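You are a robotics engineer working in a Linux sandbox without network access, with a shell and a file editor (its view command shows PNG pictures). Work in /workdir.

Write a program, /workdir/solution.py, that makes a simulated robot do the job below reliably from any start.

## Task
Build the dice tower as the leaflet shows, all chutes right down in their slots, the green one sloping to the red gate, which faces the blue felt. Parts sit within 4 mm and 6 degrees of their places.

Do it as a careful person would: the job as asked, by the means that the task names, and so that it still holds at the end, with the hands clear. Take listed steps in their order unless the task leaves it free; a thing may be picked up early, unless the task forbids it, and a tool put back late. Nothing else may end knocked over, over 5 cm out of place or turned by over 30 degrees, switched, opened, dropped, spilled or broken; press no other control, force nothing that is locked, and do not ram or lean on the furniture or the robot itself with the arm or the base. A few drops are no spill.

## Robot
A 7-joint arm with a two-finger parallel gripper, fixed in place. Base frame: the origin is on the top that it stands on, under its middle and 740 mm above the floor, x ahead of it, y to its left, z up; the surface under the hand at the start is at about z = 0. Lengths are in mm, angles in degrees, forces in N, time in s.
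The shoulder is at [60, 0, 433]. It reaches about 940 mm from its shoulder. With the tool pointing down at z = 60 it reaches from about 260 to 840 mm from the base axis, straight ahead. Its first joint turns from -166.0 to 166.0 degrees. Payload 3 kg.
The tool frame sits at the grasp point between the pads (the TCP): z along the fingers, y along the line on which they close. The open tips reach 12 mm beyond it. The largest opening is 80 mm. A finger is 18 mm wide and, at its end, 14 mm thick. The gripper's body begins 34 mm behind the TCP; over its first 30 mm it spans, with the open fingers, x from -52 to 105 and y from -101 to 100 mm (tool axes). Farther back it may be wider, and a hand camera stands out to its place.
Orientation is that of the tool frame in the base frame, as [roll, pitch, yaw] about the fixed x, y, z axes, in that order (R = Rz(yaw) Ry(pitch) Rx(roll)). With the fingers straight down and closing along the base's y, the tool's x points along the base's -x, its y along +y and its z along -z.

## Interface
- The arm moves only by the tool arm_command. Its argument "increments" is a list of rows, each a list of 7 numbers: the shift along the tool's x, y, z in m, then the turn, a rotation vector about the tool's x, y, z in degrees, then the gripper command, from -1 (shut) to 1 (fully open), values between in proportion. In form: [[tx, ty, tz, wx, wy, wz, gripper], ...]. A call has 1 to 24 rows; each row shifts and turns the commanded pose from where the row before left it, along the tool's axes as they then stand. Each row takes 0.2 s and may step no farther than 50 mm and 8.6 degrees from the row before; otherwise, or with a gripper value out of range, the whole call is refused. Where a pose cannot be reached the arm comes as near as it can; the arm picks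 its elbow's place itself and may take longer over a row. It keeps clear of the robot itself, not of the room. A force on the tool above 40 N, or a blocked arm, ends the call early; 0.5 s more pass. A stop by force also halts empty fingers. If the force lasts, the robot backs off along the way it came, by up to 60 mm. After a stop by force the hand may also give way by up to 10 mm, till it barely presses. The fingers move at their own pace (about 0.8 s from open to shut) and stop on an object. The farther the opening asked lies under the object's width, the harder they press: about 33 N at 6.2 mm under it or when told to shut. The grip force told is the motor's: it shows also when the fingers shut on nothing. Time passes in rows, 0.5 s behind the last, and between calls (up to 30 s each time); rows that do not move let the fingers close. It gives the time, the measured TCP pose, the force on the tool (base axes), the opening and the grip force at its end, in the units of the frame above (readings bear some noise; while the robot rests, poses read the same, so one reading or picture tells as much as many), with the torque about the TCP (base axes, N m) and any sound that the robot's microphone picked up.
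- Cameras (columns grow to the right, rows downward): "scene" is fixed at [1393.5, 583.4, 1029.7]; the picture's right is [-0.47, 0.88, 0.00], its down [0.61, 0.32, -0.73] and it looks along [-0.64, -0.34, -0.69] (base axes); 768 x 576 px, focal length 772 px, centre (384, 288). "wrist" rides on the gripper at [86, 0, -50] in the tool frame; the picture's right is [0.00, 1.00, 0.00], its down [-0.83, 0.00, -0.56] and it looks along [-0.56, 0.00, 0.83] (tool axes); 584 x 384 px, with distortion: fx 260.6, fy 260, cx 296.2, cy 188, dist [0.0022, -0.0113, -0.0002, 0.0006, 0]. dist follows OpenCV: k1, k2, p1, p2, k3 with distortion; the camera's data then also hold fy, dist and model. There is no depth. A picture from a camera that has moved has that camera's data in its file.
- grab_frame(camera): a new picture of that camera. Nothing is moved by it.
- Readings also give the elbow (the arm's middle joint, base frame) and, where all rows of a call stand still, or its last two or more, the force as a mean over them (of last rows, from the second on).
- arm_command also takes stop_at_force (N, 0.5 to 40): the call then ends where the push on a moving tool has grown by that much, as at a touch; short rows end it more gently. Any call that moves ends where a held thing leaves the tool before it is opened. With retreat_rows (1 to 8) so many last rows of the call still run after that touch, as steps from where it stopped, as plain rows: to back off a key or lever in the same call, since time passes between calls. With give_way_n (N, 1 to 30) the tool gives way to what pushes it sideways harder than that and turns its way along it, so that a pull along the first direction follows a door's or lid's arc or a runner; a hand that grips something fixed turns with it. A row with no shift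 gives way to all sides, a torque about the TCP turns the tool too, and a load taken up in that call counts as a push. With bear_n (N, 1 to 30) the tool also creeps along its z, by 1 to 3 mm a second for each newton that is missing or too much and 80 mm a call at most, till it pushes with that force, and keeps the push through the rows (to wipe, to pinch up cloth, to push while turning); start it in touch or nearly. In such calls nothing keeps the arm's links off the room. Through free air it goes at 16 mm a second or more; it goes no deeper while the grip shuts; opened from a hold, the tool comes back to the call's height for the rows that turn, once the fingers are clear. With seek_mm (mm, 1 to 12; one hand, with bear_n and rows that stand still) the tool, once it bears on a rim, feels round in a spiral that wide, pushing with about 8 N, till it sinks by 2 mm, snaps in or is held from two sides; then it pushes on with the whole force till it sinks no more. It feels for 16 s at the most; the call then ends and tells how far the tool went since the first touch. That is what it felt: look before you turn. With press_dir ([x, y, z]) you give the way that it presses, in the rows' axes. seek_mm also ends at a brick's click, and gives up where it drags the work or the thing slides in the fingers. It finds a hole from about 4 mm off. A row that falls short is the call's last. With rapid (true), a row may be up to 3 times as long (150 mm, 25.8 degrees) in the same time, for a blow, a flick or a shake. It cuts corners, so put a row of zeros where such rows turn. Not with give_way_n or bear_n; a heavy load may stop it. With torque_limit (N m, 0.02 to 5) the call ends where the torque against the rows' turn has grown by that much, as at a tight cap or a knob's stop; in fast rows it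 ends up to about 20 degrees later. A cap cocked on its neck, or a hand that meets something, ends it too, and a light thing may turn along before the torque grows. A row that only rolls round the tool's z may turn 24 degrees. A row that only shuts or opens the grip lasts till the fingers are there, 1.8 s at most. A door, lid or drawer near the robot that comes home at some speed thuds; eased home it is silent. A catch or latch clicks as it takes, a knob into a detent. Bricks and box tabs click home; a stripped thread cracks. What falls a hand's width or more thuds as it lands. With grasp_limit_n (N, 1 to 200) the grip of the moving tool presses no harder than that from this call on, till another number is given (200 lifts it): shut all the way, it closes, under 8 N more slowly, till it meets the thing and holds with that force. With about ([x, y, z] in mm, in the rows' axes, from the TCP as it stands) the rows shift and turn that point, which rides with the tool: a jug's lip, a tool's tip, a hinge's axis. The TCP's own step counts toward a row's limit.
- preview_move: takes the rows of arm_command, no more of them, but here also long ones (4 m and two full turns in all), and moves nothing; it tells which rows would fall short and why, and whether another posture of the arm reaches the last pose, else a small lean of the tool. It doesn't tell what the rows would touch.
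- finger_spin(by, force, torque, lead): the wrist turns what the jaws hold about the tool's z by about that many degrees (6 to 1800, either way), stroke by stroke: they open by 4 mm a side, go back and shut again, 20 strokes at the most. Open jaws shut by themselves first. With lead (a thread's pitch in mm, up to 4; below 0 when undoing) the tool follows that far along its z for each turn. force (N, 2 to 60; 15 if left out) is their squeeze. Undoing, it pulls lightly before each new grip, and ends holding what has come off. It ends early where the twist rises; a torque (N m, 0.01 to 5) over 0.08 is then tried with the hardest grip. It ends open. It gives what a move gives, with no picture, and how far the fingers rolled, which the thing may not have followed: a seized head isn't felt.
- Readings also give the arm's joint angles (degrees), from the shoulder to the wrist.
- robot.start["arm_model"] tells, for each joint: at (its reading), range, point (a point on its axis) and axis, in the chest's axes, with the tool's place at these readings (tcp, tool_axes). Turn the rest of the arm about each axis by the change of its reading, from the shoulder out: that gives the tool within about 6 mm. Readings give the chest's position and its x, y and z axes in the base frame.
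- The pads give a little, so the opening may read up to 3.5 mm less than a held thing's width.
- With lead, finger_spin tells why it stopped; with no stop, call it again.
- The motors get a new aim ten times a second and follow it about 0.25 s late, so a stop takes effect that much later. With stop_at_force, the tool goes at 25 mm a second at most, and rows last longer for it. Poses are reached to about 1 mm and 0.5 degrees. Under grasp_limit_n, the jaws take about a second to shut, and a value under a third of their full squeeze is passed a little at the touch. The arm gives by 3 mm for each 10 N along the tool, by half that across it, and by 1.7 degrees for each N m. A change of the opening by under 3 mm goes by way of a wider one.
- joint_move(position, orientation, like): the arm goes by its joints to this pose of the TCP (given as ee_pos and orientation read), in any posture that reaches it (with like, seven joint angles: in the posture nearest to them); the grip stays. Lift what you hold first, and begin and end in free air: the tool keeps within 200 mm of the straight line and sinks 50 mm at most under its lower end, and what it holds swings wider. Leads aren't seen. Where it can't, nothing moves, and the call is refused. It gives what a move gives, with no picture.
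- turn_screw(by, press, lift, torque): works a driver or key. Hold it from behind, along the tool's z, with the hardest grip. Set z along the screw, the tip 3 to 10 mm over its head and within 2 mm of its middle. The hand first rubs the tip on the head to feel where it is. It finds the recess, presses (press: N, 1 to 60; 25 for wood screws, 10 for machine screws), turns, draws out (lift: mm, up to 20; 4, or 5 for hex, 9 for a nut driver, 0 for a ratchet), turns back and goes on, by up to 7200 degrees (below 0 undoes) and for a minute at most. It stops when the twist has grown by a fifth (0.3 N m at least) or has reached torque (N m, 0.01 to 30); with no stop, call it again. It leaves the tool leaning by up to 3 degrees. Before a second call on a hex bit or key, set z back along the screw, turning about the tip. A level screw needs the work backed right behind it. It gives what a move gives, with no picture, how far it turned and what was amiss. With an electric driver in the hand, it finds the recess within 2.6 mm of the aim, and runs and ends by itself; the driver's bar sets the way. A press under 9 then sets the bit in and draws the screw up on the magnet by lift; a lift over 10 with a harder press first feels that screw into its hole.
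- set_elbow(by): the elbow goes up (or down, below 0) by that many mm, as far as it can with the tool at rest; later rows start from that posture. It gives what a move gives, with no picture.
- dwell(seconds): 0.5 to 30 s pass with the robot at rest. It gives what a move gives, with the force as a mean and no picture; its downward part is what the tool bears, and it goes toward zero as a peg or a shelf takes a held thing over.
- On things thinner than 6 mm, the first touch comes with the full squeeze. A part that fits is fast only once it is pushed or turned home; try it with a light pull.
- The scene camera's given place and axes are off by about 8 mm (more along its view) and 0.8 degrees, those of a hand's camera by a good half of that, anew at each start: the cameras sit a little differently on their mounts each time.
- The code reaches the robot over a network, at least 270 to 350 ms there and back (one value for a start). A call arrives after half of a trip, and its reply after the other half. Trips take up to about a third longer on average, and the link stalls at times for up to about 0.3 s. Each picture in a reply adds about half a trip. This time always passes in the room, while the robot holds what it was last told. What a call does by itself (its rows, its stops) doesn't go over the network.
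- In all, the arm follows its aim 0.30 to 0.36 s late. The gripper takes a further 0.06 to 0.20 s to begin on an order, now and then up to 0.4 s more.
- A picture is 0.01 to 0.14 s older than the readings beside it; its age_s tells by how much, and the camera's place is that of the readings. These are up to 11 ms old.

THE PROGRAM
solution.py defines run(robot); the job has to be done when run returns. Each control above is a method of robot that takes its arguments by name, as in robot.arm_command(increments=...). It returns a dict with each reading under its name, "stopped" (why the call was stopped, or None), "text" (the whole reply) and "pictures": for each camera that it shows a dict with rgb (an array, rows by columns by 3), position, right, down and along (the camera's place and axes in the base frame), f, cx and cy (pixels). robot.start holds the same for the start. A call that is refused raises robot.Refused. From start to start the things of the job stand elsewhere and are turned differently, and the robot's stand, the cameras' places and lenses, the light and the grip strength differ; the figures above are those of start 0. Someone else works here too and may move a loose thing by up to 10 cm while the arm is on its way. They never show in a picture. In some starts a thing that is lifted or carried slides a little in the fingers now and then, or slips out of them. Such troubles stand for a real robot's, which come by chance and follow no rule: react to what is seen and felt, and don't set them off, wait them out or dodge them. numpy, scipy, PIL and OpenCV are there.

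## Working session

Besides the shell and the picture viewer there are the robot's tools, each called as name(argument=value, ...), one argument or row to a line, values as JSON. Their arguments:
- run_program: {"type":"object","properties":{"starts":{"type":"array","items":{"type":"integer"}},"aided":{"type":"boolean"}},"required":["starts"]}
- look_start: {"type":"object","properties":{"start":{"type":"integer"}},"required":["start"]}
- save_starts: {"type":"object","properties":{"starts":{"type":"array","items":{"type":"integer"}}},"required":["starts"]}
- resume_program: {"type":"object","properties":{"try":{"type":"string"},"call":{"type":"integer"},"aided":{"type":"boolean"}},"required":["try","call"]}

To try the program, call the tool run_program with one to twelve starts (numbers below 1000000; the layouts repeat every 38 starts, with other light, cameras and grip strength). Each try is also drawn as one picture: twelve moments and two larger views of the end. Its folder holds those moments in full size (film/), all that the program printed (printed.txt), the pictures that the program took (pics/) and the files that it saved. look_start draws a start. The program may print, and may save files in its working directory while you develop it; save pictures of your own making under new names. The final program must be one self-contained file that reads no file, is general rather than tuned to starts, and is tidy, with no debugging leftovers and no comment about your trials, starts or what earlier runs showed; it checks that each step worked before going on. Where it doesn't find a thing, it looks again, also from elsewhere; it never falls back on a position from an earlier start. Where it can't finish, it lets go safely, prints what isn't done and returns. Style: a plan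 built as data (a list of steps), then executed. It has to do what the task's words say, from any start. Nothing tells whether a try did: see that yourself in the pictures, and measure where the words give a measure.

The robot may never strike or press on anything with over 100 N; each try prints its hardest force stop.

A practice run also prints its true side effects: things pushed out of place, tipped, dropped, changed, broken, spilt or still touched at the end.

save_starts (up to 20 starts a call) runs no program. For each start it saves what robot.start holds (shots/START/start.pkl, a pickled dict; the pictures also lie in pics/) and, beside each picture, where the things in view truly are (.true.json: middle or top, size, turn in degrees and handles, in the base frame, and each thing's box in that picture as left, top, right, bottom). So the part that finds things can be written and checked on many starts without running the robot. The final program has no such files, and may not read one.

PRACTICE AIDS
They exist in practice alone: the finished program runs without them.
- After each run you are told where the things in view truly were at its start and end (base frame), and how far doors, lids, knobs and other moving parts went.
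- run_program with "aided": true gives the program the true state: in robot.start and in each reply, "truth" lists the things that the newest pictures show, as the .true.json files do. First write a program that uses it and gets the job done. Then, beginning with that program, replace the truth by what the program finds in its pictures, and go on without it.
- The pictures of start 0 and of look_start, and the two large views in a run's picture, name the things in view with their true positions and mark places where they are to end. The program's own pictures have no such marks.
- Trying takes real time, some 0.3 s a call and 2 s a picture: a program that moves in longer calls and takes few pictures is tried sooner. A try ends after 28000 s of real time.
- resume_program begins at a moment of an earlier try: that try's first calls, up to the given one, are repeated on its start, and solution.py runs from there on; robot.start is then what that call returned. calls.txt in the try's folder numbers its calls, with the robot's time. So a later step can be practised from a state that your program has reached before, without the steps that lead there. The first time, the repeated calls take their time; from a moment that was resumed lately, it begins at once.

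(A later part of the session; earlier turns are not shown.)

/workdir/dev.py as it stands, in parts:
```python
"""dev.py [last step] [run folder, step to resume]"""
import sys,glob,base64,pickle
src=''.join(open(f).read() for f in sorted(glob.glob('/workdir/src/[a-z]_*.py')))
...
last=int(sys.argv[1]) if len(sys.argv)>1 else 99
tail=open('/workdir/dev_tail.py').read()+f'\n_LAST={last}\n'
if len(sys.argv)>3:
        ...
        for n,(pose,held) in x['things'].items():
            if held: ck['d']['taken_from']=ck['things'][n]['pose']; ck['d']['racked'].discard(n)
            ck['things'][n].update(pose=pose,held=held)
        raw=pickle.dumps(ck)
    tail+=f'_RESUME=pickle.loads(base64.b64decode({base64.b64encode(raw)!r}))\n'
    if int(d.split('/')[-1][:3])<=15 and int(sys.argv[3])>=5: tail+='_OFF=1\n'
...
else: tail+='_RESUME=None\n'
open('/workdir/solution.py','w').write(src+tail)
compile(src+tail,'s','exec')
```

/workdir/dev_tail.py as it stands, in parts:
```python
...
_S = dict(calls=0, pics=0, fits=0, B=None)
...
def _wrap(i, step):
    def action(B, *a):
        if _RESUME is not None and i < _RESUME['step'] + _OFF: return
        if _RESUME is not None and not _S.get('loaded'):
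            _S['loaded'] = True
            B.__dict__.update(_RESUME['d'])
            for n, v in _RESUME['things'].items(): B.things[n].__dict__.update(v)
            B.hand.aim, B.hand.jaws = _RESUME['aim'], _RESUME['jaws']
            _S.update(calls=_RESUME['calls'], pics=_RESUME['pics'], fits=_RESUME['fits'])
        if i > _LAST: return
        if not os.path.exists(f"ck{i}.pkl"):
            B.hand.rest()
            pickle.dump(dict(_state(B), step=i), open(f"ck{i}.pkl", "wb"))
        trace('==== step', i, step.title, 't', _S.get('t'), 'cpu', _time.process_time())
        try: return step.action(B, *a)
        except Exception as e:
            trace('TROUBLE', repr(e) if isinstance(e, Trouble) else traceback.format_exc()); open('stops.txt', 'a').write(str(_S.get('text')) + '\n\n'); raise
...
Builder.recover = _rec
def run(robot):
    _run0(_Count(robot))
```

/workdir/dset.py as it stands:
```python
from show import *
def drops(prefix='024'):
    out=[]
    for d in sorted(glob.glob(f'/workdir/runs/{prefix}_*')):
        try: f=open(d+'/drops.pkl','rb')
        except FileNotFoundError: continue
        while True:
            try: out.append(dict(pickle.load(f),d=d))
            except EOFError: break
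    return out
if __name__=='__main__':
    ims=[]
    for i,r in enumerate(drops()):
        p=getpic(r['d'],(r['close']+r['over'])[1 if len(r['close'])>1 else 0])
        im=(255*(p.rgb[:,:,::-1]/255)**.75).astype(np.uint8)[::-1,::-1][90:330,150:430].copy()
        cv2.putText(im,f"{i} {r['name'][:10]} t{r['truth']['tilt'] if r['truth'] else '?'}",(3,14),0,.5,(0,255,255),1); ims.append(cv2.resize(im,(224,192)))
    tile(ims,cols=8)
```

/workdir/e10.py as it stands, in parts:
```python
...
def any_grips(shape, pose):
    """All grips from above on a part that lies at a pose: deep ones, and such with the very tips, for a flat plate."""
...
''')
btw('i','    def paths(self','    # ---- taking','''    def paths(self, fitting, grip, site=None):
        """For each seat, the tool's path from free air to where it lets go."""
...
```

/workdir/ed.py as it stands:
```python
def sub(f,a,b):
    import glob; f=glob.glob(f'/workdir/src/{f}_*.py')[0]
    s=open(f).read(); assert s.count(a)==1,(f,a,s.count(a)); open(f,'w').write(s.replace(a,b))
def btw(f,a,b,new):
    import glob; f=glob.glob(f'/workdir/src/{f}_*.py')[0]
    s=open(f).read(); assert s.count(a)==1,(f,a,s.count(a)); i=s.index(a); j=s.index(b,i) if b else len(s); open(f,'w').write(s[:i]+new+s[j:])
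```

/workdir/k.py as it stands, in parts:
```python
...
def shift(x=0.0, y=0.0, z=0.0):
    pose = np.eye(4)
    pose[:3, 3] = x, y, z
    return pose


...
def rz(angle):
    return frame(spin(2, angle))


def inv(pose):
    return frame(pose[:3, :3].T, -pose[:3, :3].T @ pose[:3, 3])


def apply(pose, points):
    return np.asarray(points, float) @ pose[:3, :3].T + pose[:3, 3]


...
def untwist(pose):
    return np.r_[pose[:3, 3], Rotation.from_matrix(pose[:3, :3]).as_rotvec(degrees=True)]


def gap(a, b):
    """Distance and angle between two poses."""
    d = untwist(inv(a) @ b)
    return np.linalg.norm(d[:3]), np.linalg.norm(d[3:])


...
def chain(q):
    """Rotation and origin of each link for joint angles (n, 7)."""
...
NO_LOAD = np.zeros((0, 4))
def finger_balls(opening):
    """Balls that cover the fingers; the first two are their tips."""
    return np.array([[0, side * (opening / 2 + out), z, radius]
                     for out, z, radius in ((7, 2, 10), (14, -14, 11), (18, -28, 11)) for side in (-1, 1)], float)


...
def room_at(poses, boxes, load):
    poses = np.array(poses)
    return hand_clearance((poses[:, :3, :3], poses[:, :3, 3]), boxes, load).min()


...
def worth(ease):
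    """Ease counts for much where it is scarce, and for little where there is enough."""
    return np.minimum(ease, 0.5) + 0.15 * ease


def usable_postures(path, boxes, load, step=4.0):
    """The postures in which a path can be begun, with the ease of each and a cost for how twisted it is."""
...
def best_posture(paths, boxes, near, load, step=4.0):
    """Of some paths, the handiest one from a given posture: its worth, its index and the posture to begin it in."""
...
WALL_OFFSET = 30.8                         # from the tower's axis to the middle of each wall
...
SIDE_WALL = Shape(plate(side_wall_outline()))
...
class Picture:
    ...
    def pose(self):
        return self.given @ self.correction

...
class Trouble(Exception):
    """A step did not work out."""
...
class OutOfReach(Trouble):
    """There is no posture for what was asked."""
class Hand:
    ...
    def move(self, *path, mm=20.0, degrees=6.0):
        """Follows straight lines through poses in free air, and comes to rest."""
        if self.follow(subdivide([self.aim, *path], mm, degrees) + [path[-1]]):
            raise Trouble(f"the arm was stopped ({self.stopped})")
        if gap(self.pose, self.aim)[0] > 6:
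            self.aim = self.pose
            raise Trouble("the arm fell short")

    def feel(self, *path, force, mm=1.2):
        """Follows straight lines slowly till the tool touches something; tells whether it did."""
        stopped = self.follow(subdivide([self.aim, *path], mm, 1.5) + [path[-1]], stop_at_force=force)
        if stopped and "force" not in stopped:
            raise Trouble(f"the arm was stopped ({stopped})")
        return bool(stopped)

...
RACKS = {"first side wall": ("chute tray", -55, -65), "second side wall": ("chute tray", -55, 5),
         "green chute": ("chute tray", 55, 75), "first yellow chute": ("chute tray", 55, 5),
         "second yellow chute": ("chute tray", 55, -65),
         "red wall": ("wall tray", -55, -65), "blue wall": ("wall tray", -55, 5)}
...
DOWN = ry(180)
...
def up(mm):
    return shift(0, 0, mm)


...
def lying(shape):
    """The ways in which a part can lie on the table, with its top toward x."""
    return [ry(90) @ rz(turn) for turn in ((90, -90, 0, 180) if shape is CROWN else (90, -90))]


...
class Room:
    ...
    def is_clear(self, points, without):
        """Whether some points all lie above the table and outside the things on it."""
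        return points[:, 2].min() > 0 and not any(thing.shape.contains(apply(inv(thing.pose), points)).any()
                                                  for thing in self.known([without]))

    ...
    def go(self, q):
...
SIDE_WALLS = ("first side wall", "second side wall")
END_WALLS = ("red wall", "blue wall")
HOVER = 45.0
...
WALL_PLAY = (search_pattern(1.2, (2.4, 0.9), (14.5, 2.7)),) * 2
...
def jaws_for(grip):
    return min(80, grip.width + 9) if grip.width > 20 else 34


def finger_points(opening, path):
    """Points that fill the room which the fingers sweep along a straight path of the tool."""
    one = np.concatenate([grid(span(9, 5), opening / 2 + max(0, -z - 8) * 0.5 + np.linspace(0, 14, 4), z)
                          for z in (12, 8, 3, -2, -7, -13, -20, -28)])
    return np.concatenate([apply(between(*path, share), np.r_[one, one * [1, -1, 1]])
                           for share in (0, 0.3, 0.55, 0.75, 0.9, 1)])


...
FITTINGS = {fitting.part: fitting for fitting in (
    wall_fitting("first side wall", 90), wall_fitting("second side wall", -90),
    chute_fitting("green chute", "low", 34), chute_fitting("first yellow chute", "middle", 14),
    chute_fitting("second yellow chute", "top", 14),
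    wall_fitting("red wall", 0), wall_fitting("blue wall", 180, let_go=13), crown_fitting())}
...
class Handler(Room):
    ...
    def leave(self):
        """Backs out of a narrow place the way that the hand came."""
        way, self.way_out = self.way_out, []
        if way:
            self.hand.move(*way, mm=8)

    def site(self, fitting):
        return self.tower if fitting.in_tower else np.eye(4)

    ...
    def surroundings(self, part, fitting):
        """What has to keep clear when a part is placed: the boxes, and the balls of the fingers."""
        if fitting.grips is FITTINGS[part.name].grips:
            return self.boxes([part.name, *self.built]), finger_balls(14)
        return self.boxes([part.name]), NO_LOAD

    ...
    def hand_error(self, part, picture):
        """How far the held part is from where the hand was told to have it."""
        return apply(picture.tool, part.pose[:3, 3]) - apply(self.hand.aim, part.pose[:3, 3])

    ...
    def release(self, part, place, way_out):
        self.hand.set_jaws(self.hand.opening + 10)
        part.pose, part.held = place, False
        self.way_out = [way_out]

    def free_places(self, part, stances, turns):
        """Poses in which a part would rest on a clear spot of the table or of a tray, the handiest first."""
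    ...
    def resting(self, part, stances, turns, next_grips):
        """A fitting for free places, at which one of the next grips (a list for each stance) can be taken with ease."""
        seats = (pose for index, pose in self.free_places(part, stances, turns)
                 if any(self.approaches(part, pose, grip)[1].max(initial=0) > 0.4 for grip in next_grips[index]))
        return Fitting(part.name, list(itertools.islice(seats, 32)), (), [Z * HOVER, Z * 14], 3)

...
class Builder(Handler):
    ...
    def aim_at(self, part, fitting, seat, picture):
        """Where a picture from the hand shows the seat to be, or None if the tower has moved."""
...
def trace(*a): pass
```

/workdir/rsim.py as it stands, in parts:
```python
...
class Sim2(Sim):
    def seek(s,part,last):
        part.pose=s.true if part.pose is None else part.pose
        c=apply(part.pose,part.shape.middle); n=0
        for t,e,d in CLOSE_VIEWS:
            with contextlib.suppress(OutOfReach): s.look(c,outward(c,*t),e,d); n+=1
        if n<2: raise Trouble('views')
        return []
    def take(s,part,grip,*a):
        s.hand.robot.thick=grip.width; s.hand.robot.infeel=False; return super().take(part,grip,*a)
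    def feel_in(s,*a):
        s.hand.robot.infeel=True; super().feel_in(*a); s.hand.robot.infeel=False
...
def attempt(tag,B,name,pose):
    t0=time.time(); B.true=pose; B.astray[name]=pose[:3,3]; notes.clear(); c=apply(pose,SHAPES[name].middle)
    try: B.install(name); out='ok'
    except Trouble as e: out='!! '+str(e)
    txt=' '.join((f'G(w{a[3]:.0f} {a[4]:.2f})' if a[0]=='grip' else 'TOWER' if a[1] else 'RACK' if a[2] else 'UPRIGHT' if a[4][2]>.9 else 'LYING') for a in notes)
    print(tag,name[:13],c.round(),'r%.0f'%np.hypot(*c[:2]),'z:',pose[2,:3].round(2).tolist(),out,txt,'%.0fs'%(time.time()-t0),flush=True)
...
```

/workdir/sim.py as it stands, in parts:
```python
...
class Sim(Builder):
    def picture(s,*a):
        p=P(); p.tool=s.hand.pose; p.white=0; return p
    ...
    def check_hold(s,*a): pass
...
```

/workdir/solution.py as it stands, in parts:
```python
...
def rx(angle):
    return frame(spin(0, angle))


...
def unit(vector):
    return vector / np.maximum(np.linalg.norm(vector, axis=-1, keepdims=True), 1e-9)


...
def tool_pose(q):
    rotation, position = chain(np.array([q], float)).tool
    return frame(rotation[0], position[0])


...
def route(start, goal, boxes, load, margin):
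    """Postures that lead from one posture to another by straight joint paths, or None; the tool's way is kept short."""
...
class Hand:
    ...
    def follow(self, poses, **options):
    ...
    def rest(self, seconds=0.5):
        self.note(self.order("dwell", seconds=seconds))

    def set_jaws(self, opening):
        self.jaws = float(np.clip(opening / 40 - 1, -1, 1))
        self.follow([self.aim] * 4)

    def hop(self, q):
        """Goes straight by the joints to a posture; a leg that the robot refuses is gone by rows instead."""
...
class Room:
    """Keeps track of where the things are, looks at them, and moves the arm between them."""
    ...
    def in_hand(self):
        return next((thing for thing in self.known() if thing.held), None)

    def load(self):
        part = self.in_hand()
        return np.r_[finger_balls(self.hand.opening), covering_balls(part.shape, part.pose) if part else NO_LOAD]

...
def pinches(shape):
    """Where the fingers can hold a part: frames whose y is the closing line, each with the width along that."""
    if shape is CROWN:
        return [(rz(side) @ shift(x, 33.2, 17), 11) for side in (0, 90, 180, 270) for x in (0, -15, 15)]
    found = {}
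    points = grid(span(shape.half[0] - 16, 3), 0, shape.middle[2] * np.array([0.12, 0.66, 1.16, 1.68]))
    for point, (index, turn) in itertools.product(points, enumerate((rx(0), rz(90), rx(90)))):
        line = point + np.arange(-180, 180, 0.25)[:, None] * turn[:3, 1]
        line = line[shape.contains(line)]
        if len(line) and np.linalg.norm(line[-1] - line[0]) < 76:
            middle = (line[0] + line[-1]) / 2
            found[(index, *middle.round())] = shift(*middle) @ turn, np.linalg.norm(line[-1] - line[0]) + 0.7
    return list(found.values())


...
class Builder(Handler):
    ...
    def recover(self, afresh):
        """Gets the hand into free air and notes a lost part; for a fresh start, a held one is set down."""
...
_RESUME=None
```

```bash
cd /workdir; python3 - <<'E'
s=open('e10.py').read()
s=s[:s.index("btw('i','    def paths(self'")]
s+='''
sub('h',"""#   guides:   parts of the tower that it has to pass through or over
Fitting = namedtuple("Fitting", "part seats grips approach force in_tower mouth play ledge let_go guides",
                     defaults=(False, 0.0, (), None, 0.0, ()))""","""#   guides:   parts of the tower that it has to pass through or over
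Fitting = namedtuple("Fitting", "part seats grips approach force in_tower mouth play ledge let_go guides",
                     defaults=(False, 0.0, (), None, 0.0, ()))""")
sub('h',"#   grips:    the ways to hold it\\n","#   grips:    the usual ways to hold it, which suit the tower; none where it is set down as it happens to be held\\n")
btw('i','    def surroundings(','    def take(',"""    def placings(self, part, fitting, grip, width):
        \\"\\"\\"For each seat that a grip can serve: its index, and the postures before it as usable_postures gives them.\\"\\"\\"
        if fitting.grips:
            boxes, fingers = self.boxes([part.name, *self.built]), finger_balls(14)
        else:
            boxes, fingers = self.boxes([part.name]), NO_LOAD
        for index, path in enumerate(self.paths(fitting, grip)):
            if room_at(path, boxes, fingers) < 0:
                continue
            if not fitting.grips:
                path.append(path[-1] @ up(-HOVER))
                if not self.is_clear(finger_points(width + 2, path[-2:]) + 2.7 * Z, part.name):
                    continue
            yield index, *usable_postures(path, boxes, fingers, step=5.0)

    def bring(self, part, fitting):
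        \\"\\"\\"Carries the held part to the handiest seat's approach; returns that seat's index.\\"\\"\\"
        hand = self.hand
        options = [(worth(ease) - strain - np.linalg.norm(q - hand.q) / 900, index, q)
                   for index, *ways in self.placings(part, fitting, inv(part.pose), hand.opening)
                   for q, ease, strain in zip(*ways)]
        if not options:
            raise OutOfReach(f"the place for the {part.name} is out of reach")
        _, index, q = max(options, key=lambda option: option[0])
        self.go(q)
        return index

    # ---- taking

    def approaches(self, part, pose, grip):
        \\"\\"\\"The postures from which a grip can be taken on a part at a pose, as usable_postures gives them.\\"\\"\\"
        path, opening = [pose @ grip.hover, pose @ grip.pose], jaws_for(grip)
        boxes, fingers = self.boxes([part.name]), finger_balls(opening)[2:]
        if room_at(path, boxes, fingers) < 0 or not self.is_clear(finger_points(opening + 1, path) + 2.7 * Z, part.name):
            return np.zeros((0, 7)), np.zeros(0), np.zeros(0)
        return usable_postures(path + [up(HOVER) @ path[1]] * (part.name in self.astray), boxes, fingers)

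    def choose_grip(self, part, grips, fitting):
        \\"\\"\\"The grip, and the posture before it, that suit both picking and placing and keep the carry short; or None.\\"\\"\\"
        best, choice = -np.inf, None
        for grip in grips:
            cost = grip.cost + 0.2 * sum(name == part.name and sum(gap(pose, grip.pose)) < 14 for name, pose in self.tried)
            if worth(1.0) - cost < best:
                continue
            picks, pick_ease, pick_strain = self.approaches(part, part.pose, grip)
            if not len(picks) or worth(pick_ease.max()) - cost < best:
                continue
            for _, places, place_ease, place_strain in self.placings(part, fitting, grip.pose, grip.width):
                value = (worth(np.minimum(pick_ease[:, None], place_ease)) - cost - (pick_strain[:, None] + place_strain) / 2
                         - np.linalg.norm(picks[:, None] - places, axis=2) / 900
                         - np.linalg.norm(picks - self.hand.q, axis=1)[:, None] / 4000).max(1, initial=-np.inf)
                if value.max() > best:
                    best, choice = value.max(), (grip, picks[value.argmax()])
                if best > worth(pick_ease.max()) - cost - 0.15:
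                    break
        trace("grip", part.name, choice and untwist(choice[0].pose @ DOWN), choice and choice[0].width, best, choice and choice[1])
        return choice

""")
btw('i','    def resting(',None,"""    def resting(self, part, stances, turns, next_grips):
        \\"\\"\\"A fitting for free places, at which one of the next grips (a list for each stance) can be taken with ease.\\"\\"\\"
        seats = (pose for index, pose in self.free_places(part, stances, turns)
                 if any(self.approaches(part, pose, grip)[1].max(initial=0) > 0.4 for grip in next_grips[index]))
        return Fitting(part.name, list(itertools.islice(seats, 32)), (), [Z * HOVER, Z * 14], 3)

    def parking(self, part):
        \\"\\"\\"A fitting for the empty slots that a plate can stand in.\\"\\"\\"
        slots = [slot for name, slot in self.slots.items() if RACKS[name][:2] == RACKS.get(part.name, ())[:2]]
        if part.shape is SIDE_WALL:
            slots += [self.tower @ rz(side) @ shift(0, WALL_OFFSET) for side in (0, 90, 180, 270)]
        seats = [slot @ rz(turn) for slot in slots for turn in (0, 180)
                 if all(gap(slot, self.things[name].pose)[0] > 10 for name in self.built)]
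        depth = 17.6 if part.name in SIDE_WALLS + END_WALLS else 9.6
        return Fitting(part.name, seats, (), [Z * HOVER, Z * (depth + 8)], 4, False, depth, WALL_PLAY)

    def berths(self, part):
        \\"\\"\\"Fittings for the places where a part may be set down, the best first.

        At last it may be laid down, but only so that it can be taken to one of the other places from there.
        \\"\\"\\"
        fitting = FITTINGS[part.name]
        if part.name in SIDE_WALLS + END_WALLS:
            upright = [fitting._replace(grips=(), let_go=0.0)] * (part.name in self.astray) + [self.parking(part)]
        else:
            upright = [self.parking(part), self.resting(part, [np.eye(4)], range(0, 360, 45), [fitting.grips[:8]])]
        yield from upright
        stances = lying(part.shape)
        righting = [[grip for grip in any_grips(part.shape, stance) if grip.pose[2, 2] < -0.45 and any(
            ease.max(initial=0) > 0.3 for berth in upright for _, _, ease, _ in self.placings(part, berth, grip.pose, grip.width))]
            for stance in stances]
        yield self.resting(part, stances, range(0, 360, 45), righting)

    def put_down(self, part, berths):
        \\"\\"\\"Sets the held part down at the first of some berths that the arm can reach with it.\\"\\"\\"
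        hand = self.hand
        for berth in berths:
            with contextlib.suppress(OutOfReach):
                index = self.bring(part, berth)
                break
        else:
            raise OutOfReach(f"there is nowhere to put the {part.name}")
        self.check_hold(part, self.picture())
        path, place = self.paths(berth, inv(part.pose))[index], self.site(berth) @ berth.seats[index]
        trace("put down", berth.in_tower, berth.mouth, place[:3, 3], place[2, :3])
        self.way_out = path[-3::-1]
        if hand.feel(*path[:-1], force=5, mm=2.5):
            hand.move(up(4) @ hand.aim)
        if berth.mouth:
            self.feel_in(part, berth, place, self.hand_error(part, self.picture()))
        elif not hand.feel(up(-10) @ path[-1], force=berth.force, mm=0.8):
            raise Trouble(f"there is nothing under the {part.name}")
        self.release(part, place, hand.aim @ up(-HOVER))
        self.astray[part.name] = apply(place, part.shape.middle)
        if place[2, 2] > 0.9:
            del self.astray[part.name]
        if berth.in_tower:
            self.built.append(part.name)
        self.leave()

    def rescue(self, part):
        \\"\\"\\"Finds a part that is astray and handles it once, so that it stands ready or is a turn nearer to that.\\"\\"\\"
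        berths, fitting = self.berths(part), FITTINGS[part.name]
        if not part.held:
            pictures = self.seek(part, self.astray[part.name])
            if part.pose[2, 2] > np.cos(np.radians(2.5)) and self.choose_grip(part, fitting.grips, fitting):
                del self.astray[part.name]
                return
            grips = any_grips(part.shape, part.pose)
            for berth in berths:
                choice = self.choose_grip(part, grips, berth)
                if choice:
                    break
            else:
                raise OutOfReach(f"there is no grip on the {part.name} as it lies")
            berths = itertools.chain([berth], berths)
            self.take(part, *choice, pictures)
        self.put_down(part, berths)
""")
sub('j',"self.choose_grip(part, fitting)","self.choose_grip(part, fitting.grips, fitting)")
btw('j',"            boxes, fingers = self.surroundings(part, fitting)","            place = self.aim_at(part, fitting, seat, self.picture())","            seat = fitting.seats[self.bring(part, fitting)]\\n")
sub('j',"self.berths(part, tower_too=False)","self.berths(part)")
sub('g','raise Trouble("no free way for the arm")','raise OutOfReach("no free way for the arm")')
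sub('j',"""        turn = (inv(part.pose) @ self.hand.aim)[:3, :3]
        height""","""        if abs((inv(part.pose) @ self.hand.aim)[1, 1]) < 0.9:
            paths = [[part.pose @ up(height) @ grip.pose for height in (75, 35)] for grip in fitting.grips]
            _, _, q = best_posture(paths, self.boxes([part.name]), self.hand.q, NO_LOAD)
            if q is not None:
                self.go(q)
        turn = (inv(part.pose) @ self.hand.aim)[:3, :3]
        height""")
'''
open('e10.py','w').write(s)
E
python3 e10.py && python3 dev.py && sed -i "s/txt=' '.join((f'G(w{a\[3\]:.0f} {a\[4\]:.2f})' if a\[0\]=='grip'/txt=' '.join(((f'G(w{a[3]:.0f} {a[4]:.2f})' if a[3] else '-') if a[0]=='grip'/" rsim.py && (python3 rsim.py real 2 7 8 12 13 17 19 20 29 33 34 > rs_real.txt 2>&1 &) ; timeout 560 python3 rsim.py flat 1 2 4 7 8 10 11 12 15; cat rs_real.txt
```

```text
1 L1 second side w [561. 323.   2.] r647 z: [-0.0, 1.0, 0.0] ok - G(w56 0.31) RACK G(w5 0.44) 21s
2 L2 green chute [550.  35.   2.] r551 z: [-0.0, -1.0, 0.0] ok - - G(w69 0.30) LYING - G(w74 0.25) UPRIGHT G(w5 0.44) 68s
4 L4 second yellow [459.  74.   2.] r465 z: [-0.0, -1.0, 0.0] ok - - G(w42 0.48) LYING G(w74 0.27) RACK G(w5 0.36) 60s
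7 L7 crown [ 168. -344.   39.] r383 z: [1.0, 0.0, 0.0] !! there is no grip on the crown as it lies - - - 17s
8 L8 first side wa [630. 465.   2.] r783 z: [-0.0, 1.0, 0.0] ok - G(w56 0.35) RACK G(w5 0.54) 11s
10 L10 green chute [380. 109.   2.] r396 z: [-0.0, -1.0, 0.0] ok - - G(w69 0.45) LYING G(w74 0.12) RACK G(w5 0.36) 74s
11 L11 first yellow  [ 314. -280.    2.] r420 z: [-0.0, 1.0, 0.0] ok - - G(w42 0.44) LYING G(w74 -0.32) RACK G(w5 0.45) 93s
12 L12 second yellow [620. 444.   2.] r762 z: [-0.0, 1.0, 0.0] ok - - G(w74 0.44) LYING G(w74 0.28) RACK G(w5 0.47) 75s
15 L15 crown [675. 194.  39.] r703 z: [-1.0, 0.0, 0.0] !! there is no grip on the crown as it lies - - - 26s
2 L35 second yellow [149. 236.   2.] r279 z: [0.01, 1.0, -0.01] !! there is no grip on the second yellow chute as it lies - - - 49s
7 L36 red wall [751. 172.  13.] r771 z: [0.36, 0.93, 0.0] !! there is no grip on the red wall as it lies - - - 20s
8 L36 second yellow [611. 176.   2.] r636 z: [0.01, 1.0, 0.01] ok - - G(w74 0.48) LYING G(w74 0.15) RACK G(w5 0.43) 68s
12 L37 red wall [754. 158.  10.] r771 z: [-0.24, -0.97, 0.01] !! there is no grip on the red wall as it lies - - - 15s
13 L37 second yellow [534. -64.   2.] r538 z: [-0.0, -1.0, 0.01] ok - - G(w42 0.46) LYING G(w74 0.21) RACK G(w5 0.51) 66s
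17 L0 blue wall [638. 160.  22.] r658 z: [-0.46, 0.89, -0.06] !! there is no grip on the blue wall as it lies - - - 14s
19 L0 second yellow [541.  60.  25.] r544 z: [-0.32, -0.94, -0.14] !! there is no grip on the second yellow chute as it lies - - - 30s
20 L0 green chute [429.  -3.  13.] r429 z: [-0.3, -0.95, -0.02] ok - - G(w69 0.42) LYING - G(w74 0.21) UPRIGHT G(w5 0.43) 76s
29 L1 first side wa [517. 384.   8.] r644 z: [-0.01, 1.0, -0.04] ok - G(w56 0.41) RACK G(w5 0.44) 18s
33 L2 second yellow [429. 148.  21.] r454 z: [0.49, -0.87, -0.03] !! there is no grip on the second yellow chute as it lies - - - 54s
```

```bash
cd /workdir; python3 - <<'E'
from ed import sub,btw
sub('h',"""        return [(rz(side) @ shift(x, 33.2, 17), 11) for side in (0, 90, 180, 270) for x in (0, -15, 15)]
""","""        one_side = [(shift(x, 33.2, 17), 11) for x in (0, -15, 15)] + [(shift(0, 33, 15) @ rx(90), 30)]
        return [(rz(side) @ pinch, width) for side in (0, 90, 180, 270) for pinch, width in one_side]
""")
s=open('dev.py').read()
s=s.replace("import sys,glob,base64,pickle","import sys,glob,base64,pickle,os")
s=s.replace("if held: ck['d']['taken_from']=ck['things'][n]['pose']; ck['d']['racked'].discard(n)","if held: ck['d'].setdefault('slots',{})[n]=ck['things'][n]['pose']; ck['d']['racked'].discard(n)")
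s=s.replace("        raw=pickle.dumps(ck)\n","        if 'CALL' in os.environ: ck['calls']=int(os.environ['CALL']); ck['aim']=None\n        raw=pickle.dumps(ck)\n")
s=s.replace("open('/workdir/solution.py','w')","tail+=f'_DROP={os.environ.get(\"DROP\",0)}\\n'\nopen('/workdir/solution.py','w')")
open('dev.py','w').write(s)
s=open('dev_tail.py').read()
s=s.replace("            B.hand.aim, B.hand.jaws = _RESUME['aim'], _RESUME['jaws']\n","            B.hand.aim, B.hand.jaws = B.hand.pose if _RESUME['aim'] is None else _RESUME['aim'], _RESUME['jaws']\n")
s=s.replace("        if i > _LAST: return\n","            if B.in_hand() and B.hand.opening < 2: B.recover(False)\n        if i > _LAST: return\n")
s=s.replace("def run(robot):",'''_go0 = Room.go
def _go(B, q):
    part = B.in_hand()
    if _DROP and 'drops' not in _S:
        rng = _S['rng'] = np.random.default_rng(int(abs(B.hand.robot.start['ee_pos'][0]) * 100) + int(abs(B.hand.robot.start['pictures']['scene']['position'][0]) * 100))
        _S['drops'] = list(rng.choice(list(FITTINGS), _DROP, replace=False)) if isinstance(_DROP, int) else list(_DROP)
    if _DROP and part and part.name in _S['drops']:
        _S['drops'].remove(part.name); hand = B.hand; rng = _S['rng']
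        way = [hand.q] + (route(hand.q, q, B.boxes(), B.load(), 30.) or route(hand.q, q, B.boxes(), B.load(), 15.))
        u = rng.uniform(0.05, .95) * (len(way) - 1); i = int(u)
        for w in way[1:i + 1]: hand.hop(w)
        hand.hop(way[i] + (way[i + 1] - way[i]) * (u - i))
        d = unit((tool_pose(way[i + 1]) - hand.aim)[:3, 3] * [1, 1, 0]); hand.jaws = 0.
        hand.follow([shift(*d * k) @ hand.aim for k in (8, 16, 24, 24)]); hand.rest(1.5); hand.set_jaws(0)
        trace('NOTE TESTDROP', part.name, hand.aim[:3, 3]); raise Trouble('test drop')
    _go0(B, q)
Room.go = _go
def run(robot):''')
open('dev_tail.py','w').write(s)
E
tail -3 runs/022_start71*/calls.txt; sed -n 103,107p runs/022_start71*/calls.txt; CALL=105 python3 dev.py 6 022_start71 4 23; python3 rsim.py flat 7 15
```

```text
106 239.1 s dwell
107 240.5 s dwell
108 242.5 s arm_command
103 234.9 s arm_command
104 236.4 s dwell
105 237.8 s dwell
106 239.1 s dwell
107 240.5 s dwell
resume /workdir/runs/022_start71 call 105
7 L7 crown [ 168. -344.   39.] r383 z: [1.0, 0.0, 0.0] ok - - G(w30 0.50) LYING - G(w11 0.16) UPRIGHT G(w11 0.57) 73s
15 L15 crown [675. 194.  39.] r703 z: [-1.0, 0.0, 0.0] ok - - G(w30 0.43) LYING - G(w11 0.30) UPRIGHT G(w11 0.52) 74s
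```

resume_program(
  try="022_start71",
  call=105,
  aided=true,
)

```text
start 71: the program ran to its end; ended at 536 s after 121 calls; force stops 0; side effects: none; picture: runs/025_start71/film.png
truly, at the start (base frame, mm): tower base middle [467.0, 178.0, 14.0], turned -149.0 degrees; long chute middle [315.0, 39.0, 42.0], turned 43.0 degrees; short chute middle [363.0, -12.0, 29.0], turned 43.0 degrees; short chute middle [410.0, -63.0, 29.0], turned 43.0 degrees; slotted side wall middle [330.0, -138.0, 95.0], turned 43.0 degrees; slotted side wall middle [282.0, -87.0, 95.0], turned -137.0 degrees; blue end wall middle [752.0, 368.0, 95.0], turned 36.0 degrees; red gate wall middle [792.0, 311.0, 95.0], turned 36.0 degrees; tower crown middle [766.0, 463.0, 23.0], turned -41.0 degrees; dice tower leaflet middle [372.0, 410.0, 133.0], turned 45.0 degrees
truly, at the end (base frame, mm): tower base middle [467.0, 178.0, 14.0], turned -124.0 degrees; long chute middle [499.0, 224.0, 58.0], turned -34.0 degrees; short chute middle [363.0, -12.0, 29.0], turned 43.0 degrees; short chute middle [410.0, -63.0, 29.0], turned 43.0 degrees; slotted side wall middle [524.0, 206.0, 96.0], turned -124.0 degrees; slotted side wall middle [472.0, 241.0, 96.0], turned -124.0 degrees; blue end wall middle [752.0, 368.0, 95.0], turned 36.0 degrees; red gate wall middle [792.0, 311.0, 95.0], turned 36.0 degrees; tower crown middle [766.0, 463.0, 23.0], turned -41.0 degrees; dice tower leaflet middle [372.0, 410.0, 133.0], turned 45.0 degrees; tower wall tray middle [799.0, 396.0, 13.0], turned 36.0 degrees; tower chute tray middle [326.0, -53.0, 13.0], turned 43.0 degrees
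The dice tower is built.
```

```bash
cd /workdir; cut -c1-220 runs/025_start71/trace.txt | head -120
```

```text
[105] NOTE recover False
[107] ==== step 4 stand the second side wall t 235.70 cpu 1.39
[108]   hop [ 32.5  -9.5 -29.9 138.8  50.4  25.8 -84.2] [606.9  37.2 420.3] 0.10 238.80
[109]   hop [  9.7   4.3 -12.5 130.   -7.7  63.5 -20. ] [518.2 -43.8 310.3] 0.10 241.60
[111] pic 24 wrist
[112]   hop [-19.3   5.3   3.2 135.2  -7.1  38.9 -97.1] [ 547.6 -147.1  290.3] 0.10 246.80
[114] pic 25 wrist
[114] seek second side wall 0.92 [524.57  54.58   4.63]
[115]   hop [  4.8  38.    1.9 111.6  -1.4  59.4   0.8] [558.1  58.1 118.1] 0.10 256.20
[117] pic 26 wrist
[118]   hop [ -2.8  24.6   4.9 144.5  -7.8  10.4 -47.5] [509.3  31.1 119.1] 0.10 260.70
[120] pic 27 wrist
[121]   hop [  1.7  15.2  -1.6 147.1  -0.3  13.  -25.7] [522.2  -0.4 176.1] 0.10 264.90
[122]   hop [ 19.8  24.8  -7.4 144.3  13.8  10.8  43. ] [504.5  73.5 119.3] 0.10 267.90
[124] pic 28 wrist
[124] seek second side wall 0.95 [523.47  53.82   5.5 ]
[124]   fit 26 second side wall  pics [26 27 28] q 0.84 n 748 [-0.81  3.43  0.84 -0.21  0.06 -0.93] [0.05 0.11 0.07 0.12 0.06 0.24]
[124]   fit 27 second side wall  pics [26 27 28] q 0.84 n 746 [ 0.    0.02  0.01 -0.    0.    0.  ] [0.05 0.11 0.07 0.12 0.06 0.24]
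[124]   fit 28 second side wall  pics [26 27 28] q 0.47 n 741 [-1.14 -2.79 -2.16 -1.22 -0.64  0.72] [0.07 0.14 0.1  0.14 0.08 0.28]
[124]   fit 29 second side wall  pics [26 27 28] q 0.47 n 741 [ 0.   -0.01 -0.01 -0.01 -0.    0.01] [0.07 0.14 0.1  0.14 0.08 0.28]
[124]   fit 30 second side wall  pics [26 27 28] q 0.49 n 746 [ 0.71  3.65 -1.1   0.52  0.27  0.81] [0.07 0.14 0.1  0.15 0.08 0.3 ]
[124]   fit 31 second side wall  pics [26 27 28] q 0.49 n 746 [-0.01  0.02 -0.    0.01  0.01 -0.01] [0.07 0.14 0.1  0.15 0.08 0.29]
[124]   fit 32 second side wall  pics [26 27 28] q 0.57 n 748 [ 0.68 -3.67  1.03  0.45 -0.21 -0.79] [0.06 0.13 0.09 0.13 0.06 0.28]
[124]   fit 33 second side wall  pics [26 27 28] q 0.57 n 748 [-0.01 -0.02  0.    0.   -0.   -0.01] [0.06 0.13 0.09 0.13 0.06 0.27]
[124] inspect 0.84 [523.04  55.01   2.09] [-0.01 -1.    0.01]
[124] grip second side wall None None -inf None
[124] grip second side wall [ -0.   -11.53  97.25  52.44 -52.44  78.48] 56.00 0.23 [ 18.89  40.16  -5.91 123.8  -23.88  33.11 -29.  ]
[125]   hop [ 11.5  21.2 -15.5 139.5 -14.3  36.5 -17.6] [481.  -63.5 146.9] 0.10 294.40
[126]   hop [ 19.   40.2  -5.9 123.7 -23.9  33.4 -29. ] [534.9  79.6  55.2] 0.10 296.10
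[129] pic 29 wrist
[129]   fit 34 second side wall  pics [29] q 0.82 n 227 [-0.24  0.78 -0.25  0.19  0.14 -0.21] [0.1  0.26 0.09 0.15 0.06 0.38]
[129]   fit 35 second side wall  pics [26 27 28 29] q 0.82 n 974 [ 0.23 -0.43  0.12 -0.02 -0.15  0.2 ] [0.07 0.16 0.06 0.09 0.04 0.2 ]
[134] closed 55.00
[135] pic 30 wrist
[135] in hand [-0.29  2.12  1.62 -0.3   0.18  0.  ]
[138] pic 31 wrist
[138]   TRUTH held slotted side wall err(tool) [ 0.44  0.44 -0.96] tilt 90 est 89.53 yaw -25.00 est -25.23
[138]   fit 36 second side wall held pics [31] q 0.81 n 148 [-0.11 -0.41 -0.41 -0.12  0.44  0.03] [0.11 0.18 0.12 0.19 0.06 0.34]
[139]   hop [ 16.6  14.8  -4.3 135.4 -21.9  46.4 -35.1] [511.4  61.3 206. ] 54.50 322.60
[140]   hop [ -19.7   11.4    2.2  130.4    3.7   85.4 -119.7] [401.6 -93.  270.7] 54.50 326.00
[141]   hop [ -41.4   30.3    7.6  136.7   10.5   80.  -173.7] [291.8 -96.6 151.3] 54.50 328.50
[143] pic 32 wrist
[143]   TRUTH held slotted side wall err(tool) [-1.13  0.14  0.81] tilt 1 est 0.10 yaw 42.00 est 42.49
[143]   fit 37 second side wall held pics [32] q 0.88 n 146 [-0.11  0.59 -0.31  1.31 -0.28  0.02] [0.11 0.2  0.12 0.21 0.07 0.34]
[143] put down False 17.60 [283.24 -87.28   8.4 ] [-0. -0.  1.]
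[145] pic 33 wrist
[145]   TRUTH held slotted side wall err(tool) [-0.94 -0.05  0.51] tilt 0 est 0.36 yaw 42.00 est 42.51
[146] STOP arm_command stopped in row 12: the force on the tool changed by as much  [0.70 -0.50 -1.40] [-0.08 -0.02 0.03]
[146] feel True [0. 0.] 15.32 [-0.62  0.59 15.32  0.2   0.16 -0.14]
[147] STOP arm_command stopped in row 24: the force on the tool changed by as much  [0.60 0.40 1.30] [-0.01 0.03 -0.02]
[147] feel True [-1.2  0. ] -0.65 [-1.7   0.31 -0.65 -0.1   0.12 -0.13]
[150]   hop [ -33.8  -11.8   16.3  162.2    2.9   42.9 -188.3] [ 356.9 -103.1  241.9] 65.00 351.00
[152] pic 34 wrist
[152]   fit 38 second side wall  pics [34] q 0.76 n 237 [ 0.13 -1.05 -0.04  0.76 -0.15 -0.35] [0.25 0.34 0.1  0.13 0.09 0.33]
[152]   fit 39 second side wall  pics [34] q 0.46 n 230 [-0.75  2.92 -0.01 -0.27  0.09 -0.52] [0.29 0.47 0.1  0.15 0.09 0.42]
[152] grip second side wall [  0.     0.   151.38 -15.69   0.   179.32] 5 -0.13 [ 69.38 -31.4  -84.87 162.62 122.72 -26.73  -5.  ]
[153]   hop [ 45.2 -24.  -47.2 152.2 109.9 -19.6 -38.1] [ 456.7 -119.1  349.1] 65.00 363.40
[154]   hop [ 69.5 -32.  -84.9 162.8 121.8 -27.2  -3.9] [285.2 -90.1 204.7] 65.00 365.70
[157] pic 35 wrist
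[157]   fit 40 second side wall  pics [35] q 0.70 n 120 [-0.01  0.37  0.    0.22  0.01  0.43] [0.36 0.29 0.1  0.1  0.09 0.2 ]
[157]   fit 41 second side wall  pics [34 35] q 0.79 n 357 [ 0.01  0.66 -0.01  0.22 -0.05 -0.17] [0.19 0.21 0.08 0.07 0.08 0.15]
[162] closed 5.00
[163] pic 36 wrist
[163] in hand [-0.35 -0.11  0.59 -0.2  -0.09 -0.03]
[166] pic 37 wrist
[166]   TRUTH held slotted side wall err(tool) [-0.47 -0.2   0.47] tilt 1 est 1.33 yaw 43.00 est 42.60
[167]   hop [ 44.6 -15.6 -65.8 146.2  78.4 -21.4 -37.2] [ 464.5 -305.1  377.7] 4.70 391.70
[168]   hop [ 66.1 -17.3 -43.  146.   92.8   1.5 -11.9] [543.7 136.2 394.7] 4.70 394.60
[168] REFUSED joint_move it found no way there; nothing moved [ 66.1 -17.3 -43.  146.   92.8   1.5 -11.9] [ 61.6   16.82 -29.51 135.06   6.54  39.69 -29.  ]
[168] NOTE hop by rows
[172] pic 38 wrist
[172]   TRUTH held slotted side wall err(tool) [-0.15  0.38  0.67] tilt 0 est 0.17 yaw -124.00 est -124.03
[172]   fit 42 base  pics [38] q 0.69 n 120 [ 0.31  0.45 -0.   -0.    0.   -0.49] [0.19 0.21 0.   0.   0.   0.17]
[172]   fit 43 base  pics [38] q 0.67 n 128 [ 0.09 -0.02 -0.   -0.    0.   -0.07] [0.12 0.11 0.   0.   0.   0.09]
[176] pic 39 wrist
[176]   TRUTH held slotted side wall err(tool) [-0.34  0.7   0.01] tilt 0 est 0.17 yaw -124.00 est -124.04
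[176]   fit 44 base  pics [39] q 0.70 n 137 [ 0.33 -0.21 -0.   -0.    0.    0.06] [0.15 0.19 0.   0.   0.   0.15]
[176]   fit 45 base  pics [39] q 0.69 n 137 [ 0.15 -0.03 -0.   -0.    0.   -0.01] [0.11 0.11 0.   0.   0.   0.09]
[177] STOP arm_command stopped in row 24: the force on the tool changed by as much  [-0.10 -0.20 -0.30] [0.01 0.03 0.02]
[177] feel True [0. 0.] 0.88 [ 0.91 -0.18  0.88  0.1  -0.21 -0.02]
[182] STOP arm_command stopped in row 8: the force on the tool changed by as much a [0.60 -0.30 1.10] [0.00 -0.01 0.01]
[182] press 0 1.21
[184] pic 40 wrist
[184]   fit 46 second side wall  pics [40] q 0.75 n 156 [ 0.12  0.12  0.09  0.11  0.06 -0.23] [0.44 0.23 0.94 0.09 0.21 0.19]
[185] ==== step 5 keep the base to hand t 437.10 cpu 42.21
[185] reach 1.00
[186] ==== step 6 slide in the green chute t 438.60 cpu 42.31
[187]   hop [ 62.5  -1.1 -50.  141.7  -3.8  48.9  -2.3] [486.7  90.2 284.8] 0.20 441.60
[188]   hop [ 23.3  12.1 -27.7 149.3 -55.   16.9  -7.5] [496.3 -33.4 188.8] 0.20 444.00
[189]   hop [ -13.7   25.3   -7.5  157.7 -104.1  -15.6  -14.8] [317.2  30.7 116. ] 0.20 446.40
[191] pic 41 wrist
[191]   fit 47 green chute  pics [41] q 0.76 n 152 [-1.4   0.58 -0.02  0.01  0.01  0.85] [0.14 0.23 0.1  0.18 0.09 0.22]
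[191] grip green chute [ 0.  0. 55.  0. -0.  0.] 5 0.35 [   4.13   22.44  -11.4   155.39 -120.86   -5.04   71.  ]
[192]   hop [  67.7    5.7  -57.7  127.9 -129.1  -15.5   69.8] [552.1 193.2 364. ] 0.20 453.10
[193]   hop [   4.5   22.6  -11.4  154.9 -122.6   -5.2   73.1] [315.   38.7 108. ] 0.20 456.20
[196] pic 42 wrist
[196]   fit 48 green chute  pics [42] q 0.63 n 95 [-0.42  0.49 -0.   -0.05 -0.01 -0.89] [0.32 0.18 0.1  0.16 0.1  0.14]
[196]   fit 49 green chute  pics [41 42] q 0.68 n 242 [ 0.53 -0.09 -0.14  0.13 -0.02  0.29] [0.12 0.17 0.07 0.15 0.09 0.12]
[200] closed 4.40
[201] pic 43 wrist
[201] in hand [-0.09  0.22  0.03 -0.05  0.11  0.23]
[204] pic 44 wrist
[204]   TRUTH held long chute err(tool) [ 0.3   0.65 -0.05] tilt 0 est 0.02 yaw 43.00 est 43.15
[205]   hop [  58.2   17.7  -69.8  139.2 -140.1  -29.7  101.6] [431.9  -3.  251.8] 4.40 480.20
[205] REFUSED joint_move it found no way there; nothing moved [  58.2   17.7  -69.8  139.2 -140.1  -29.7  101.6] [ 51.02  23.54 -41.57 121.84 -92.41  12.74  94.11]
[205] NOTE hop by rows
[207]   hop [ 43.8  29.3 -13.2 104.6 -45.1  55.1  87. ] [656.7 255.7 285.8] 4.40 488.30
[208]   hop [ 36.1  55.4   1.2  73.3 -14.5  94.8  75.6] [556.6 310.1 162.5] 4.40 490.50
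[210] pic 45 wrist
[210]   TRUTH held long chute err(tool) [ 0.1  -0.47  0.4 ] tilt 45 est 45.11 yaw -34.00 est -33.88
[210]   fit 50 base  pics [45] q 0.79 n 175 [ 0.17 -0.2  -0.   -0.   -0.    0.09] [0.13 0.18 0.   0.   0.   0.13]
[210]   fit 51 base  pics [45] q 0.78 n 175 [ 0.08 -0.04  0.   -0.    0.    0.01] [0.1  0.11 0.   0.   0.   0.08]
[210]   fit 52 first side wall  pics [45] q 0.82 n 216 [ 0.03 -0.06  0.    0.17 -0.01  0.27] [0.28 0.25 0.09 0.17 0.14 0.22]
[210] wall first side wall [ 0.12 30.01  0.52] [ 0.09 29.93 51.37]
[210]   fit 53 second side wall  pics [45] q 0.85 n 225 [-0.27 -0.24 -0.1   0.17 -0.24  0.22] [0.22 0.15 0.09 0.09 0.14 0.13]
[210] wall second side wall [ -0.06 -30.86  -0.01] [ -0.23 -31.11  51.29]
[214] pic 46 wrist
[214]   TRUTH held long chute err(tool) [0.51 0.09 0.83] tilt 45 est 45.12 yaw -34.00 est -33.88
[214]   fit 54 base  pics [46] q 0.74 n 166 [ 0.02 -0.37 -0.   -0.    0.    0.09] [0.13 0.16 0.   0.   0.   0.12]
[214]   fit 55 base  pics [46] q 0.74 n 165 [ 0.01 -0.11 -0.    0.    0.   -0.02] [0.1  0.1  0.   0.   0.   0.08]
```

View /workdir/runs/025_start71/film.png

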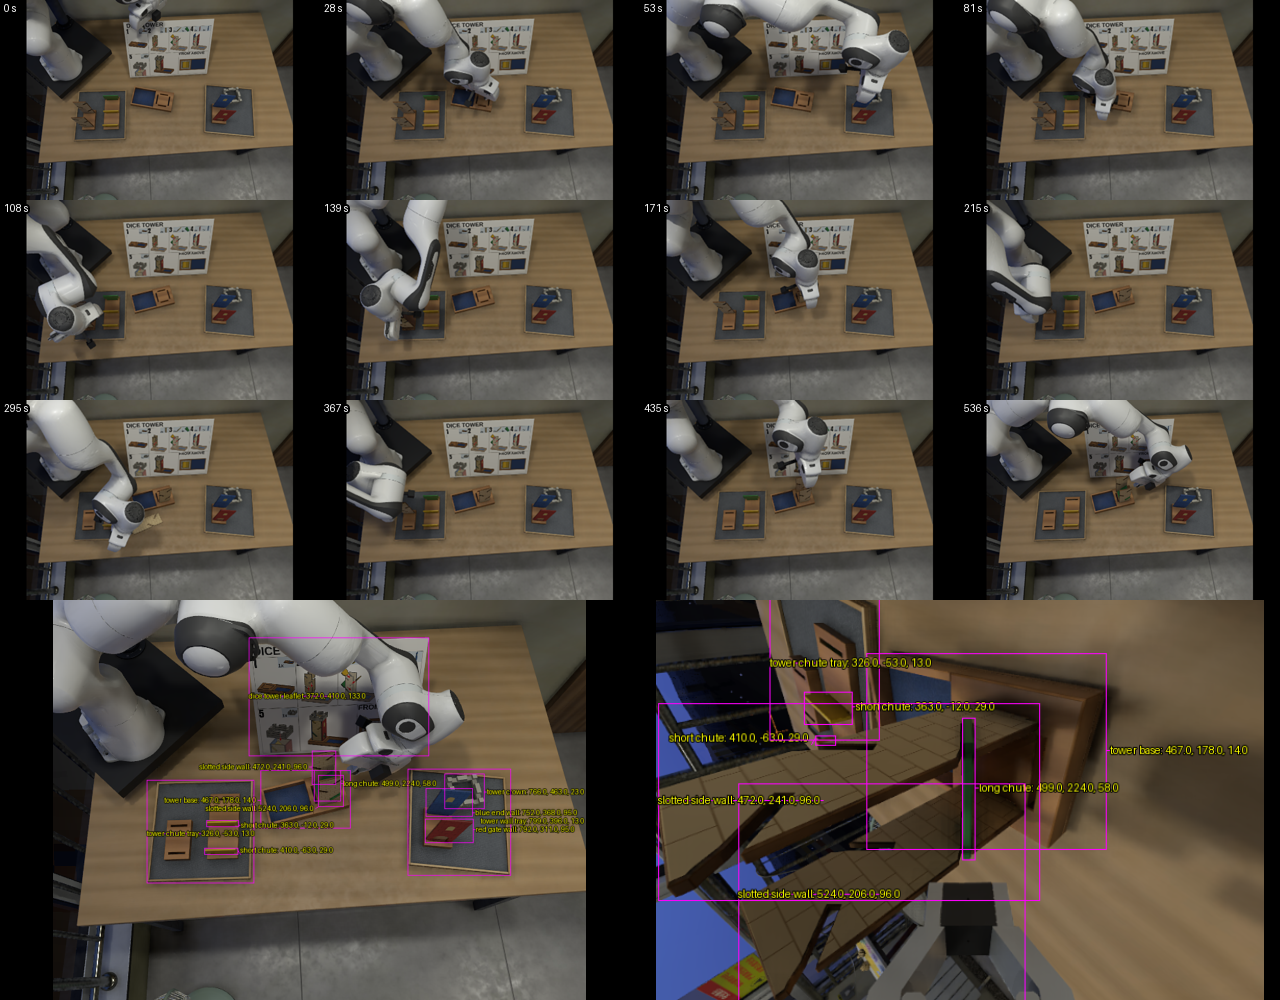

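```bash
cd /workdir; python3 dev.py
```

```text
(no output)
```

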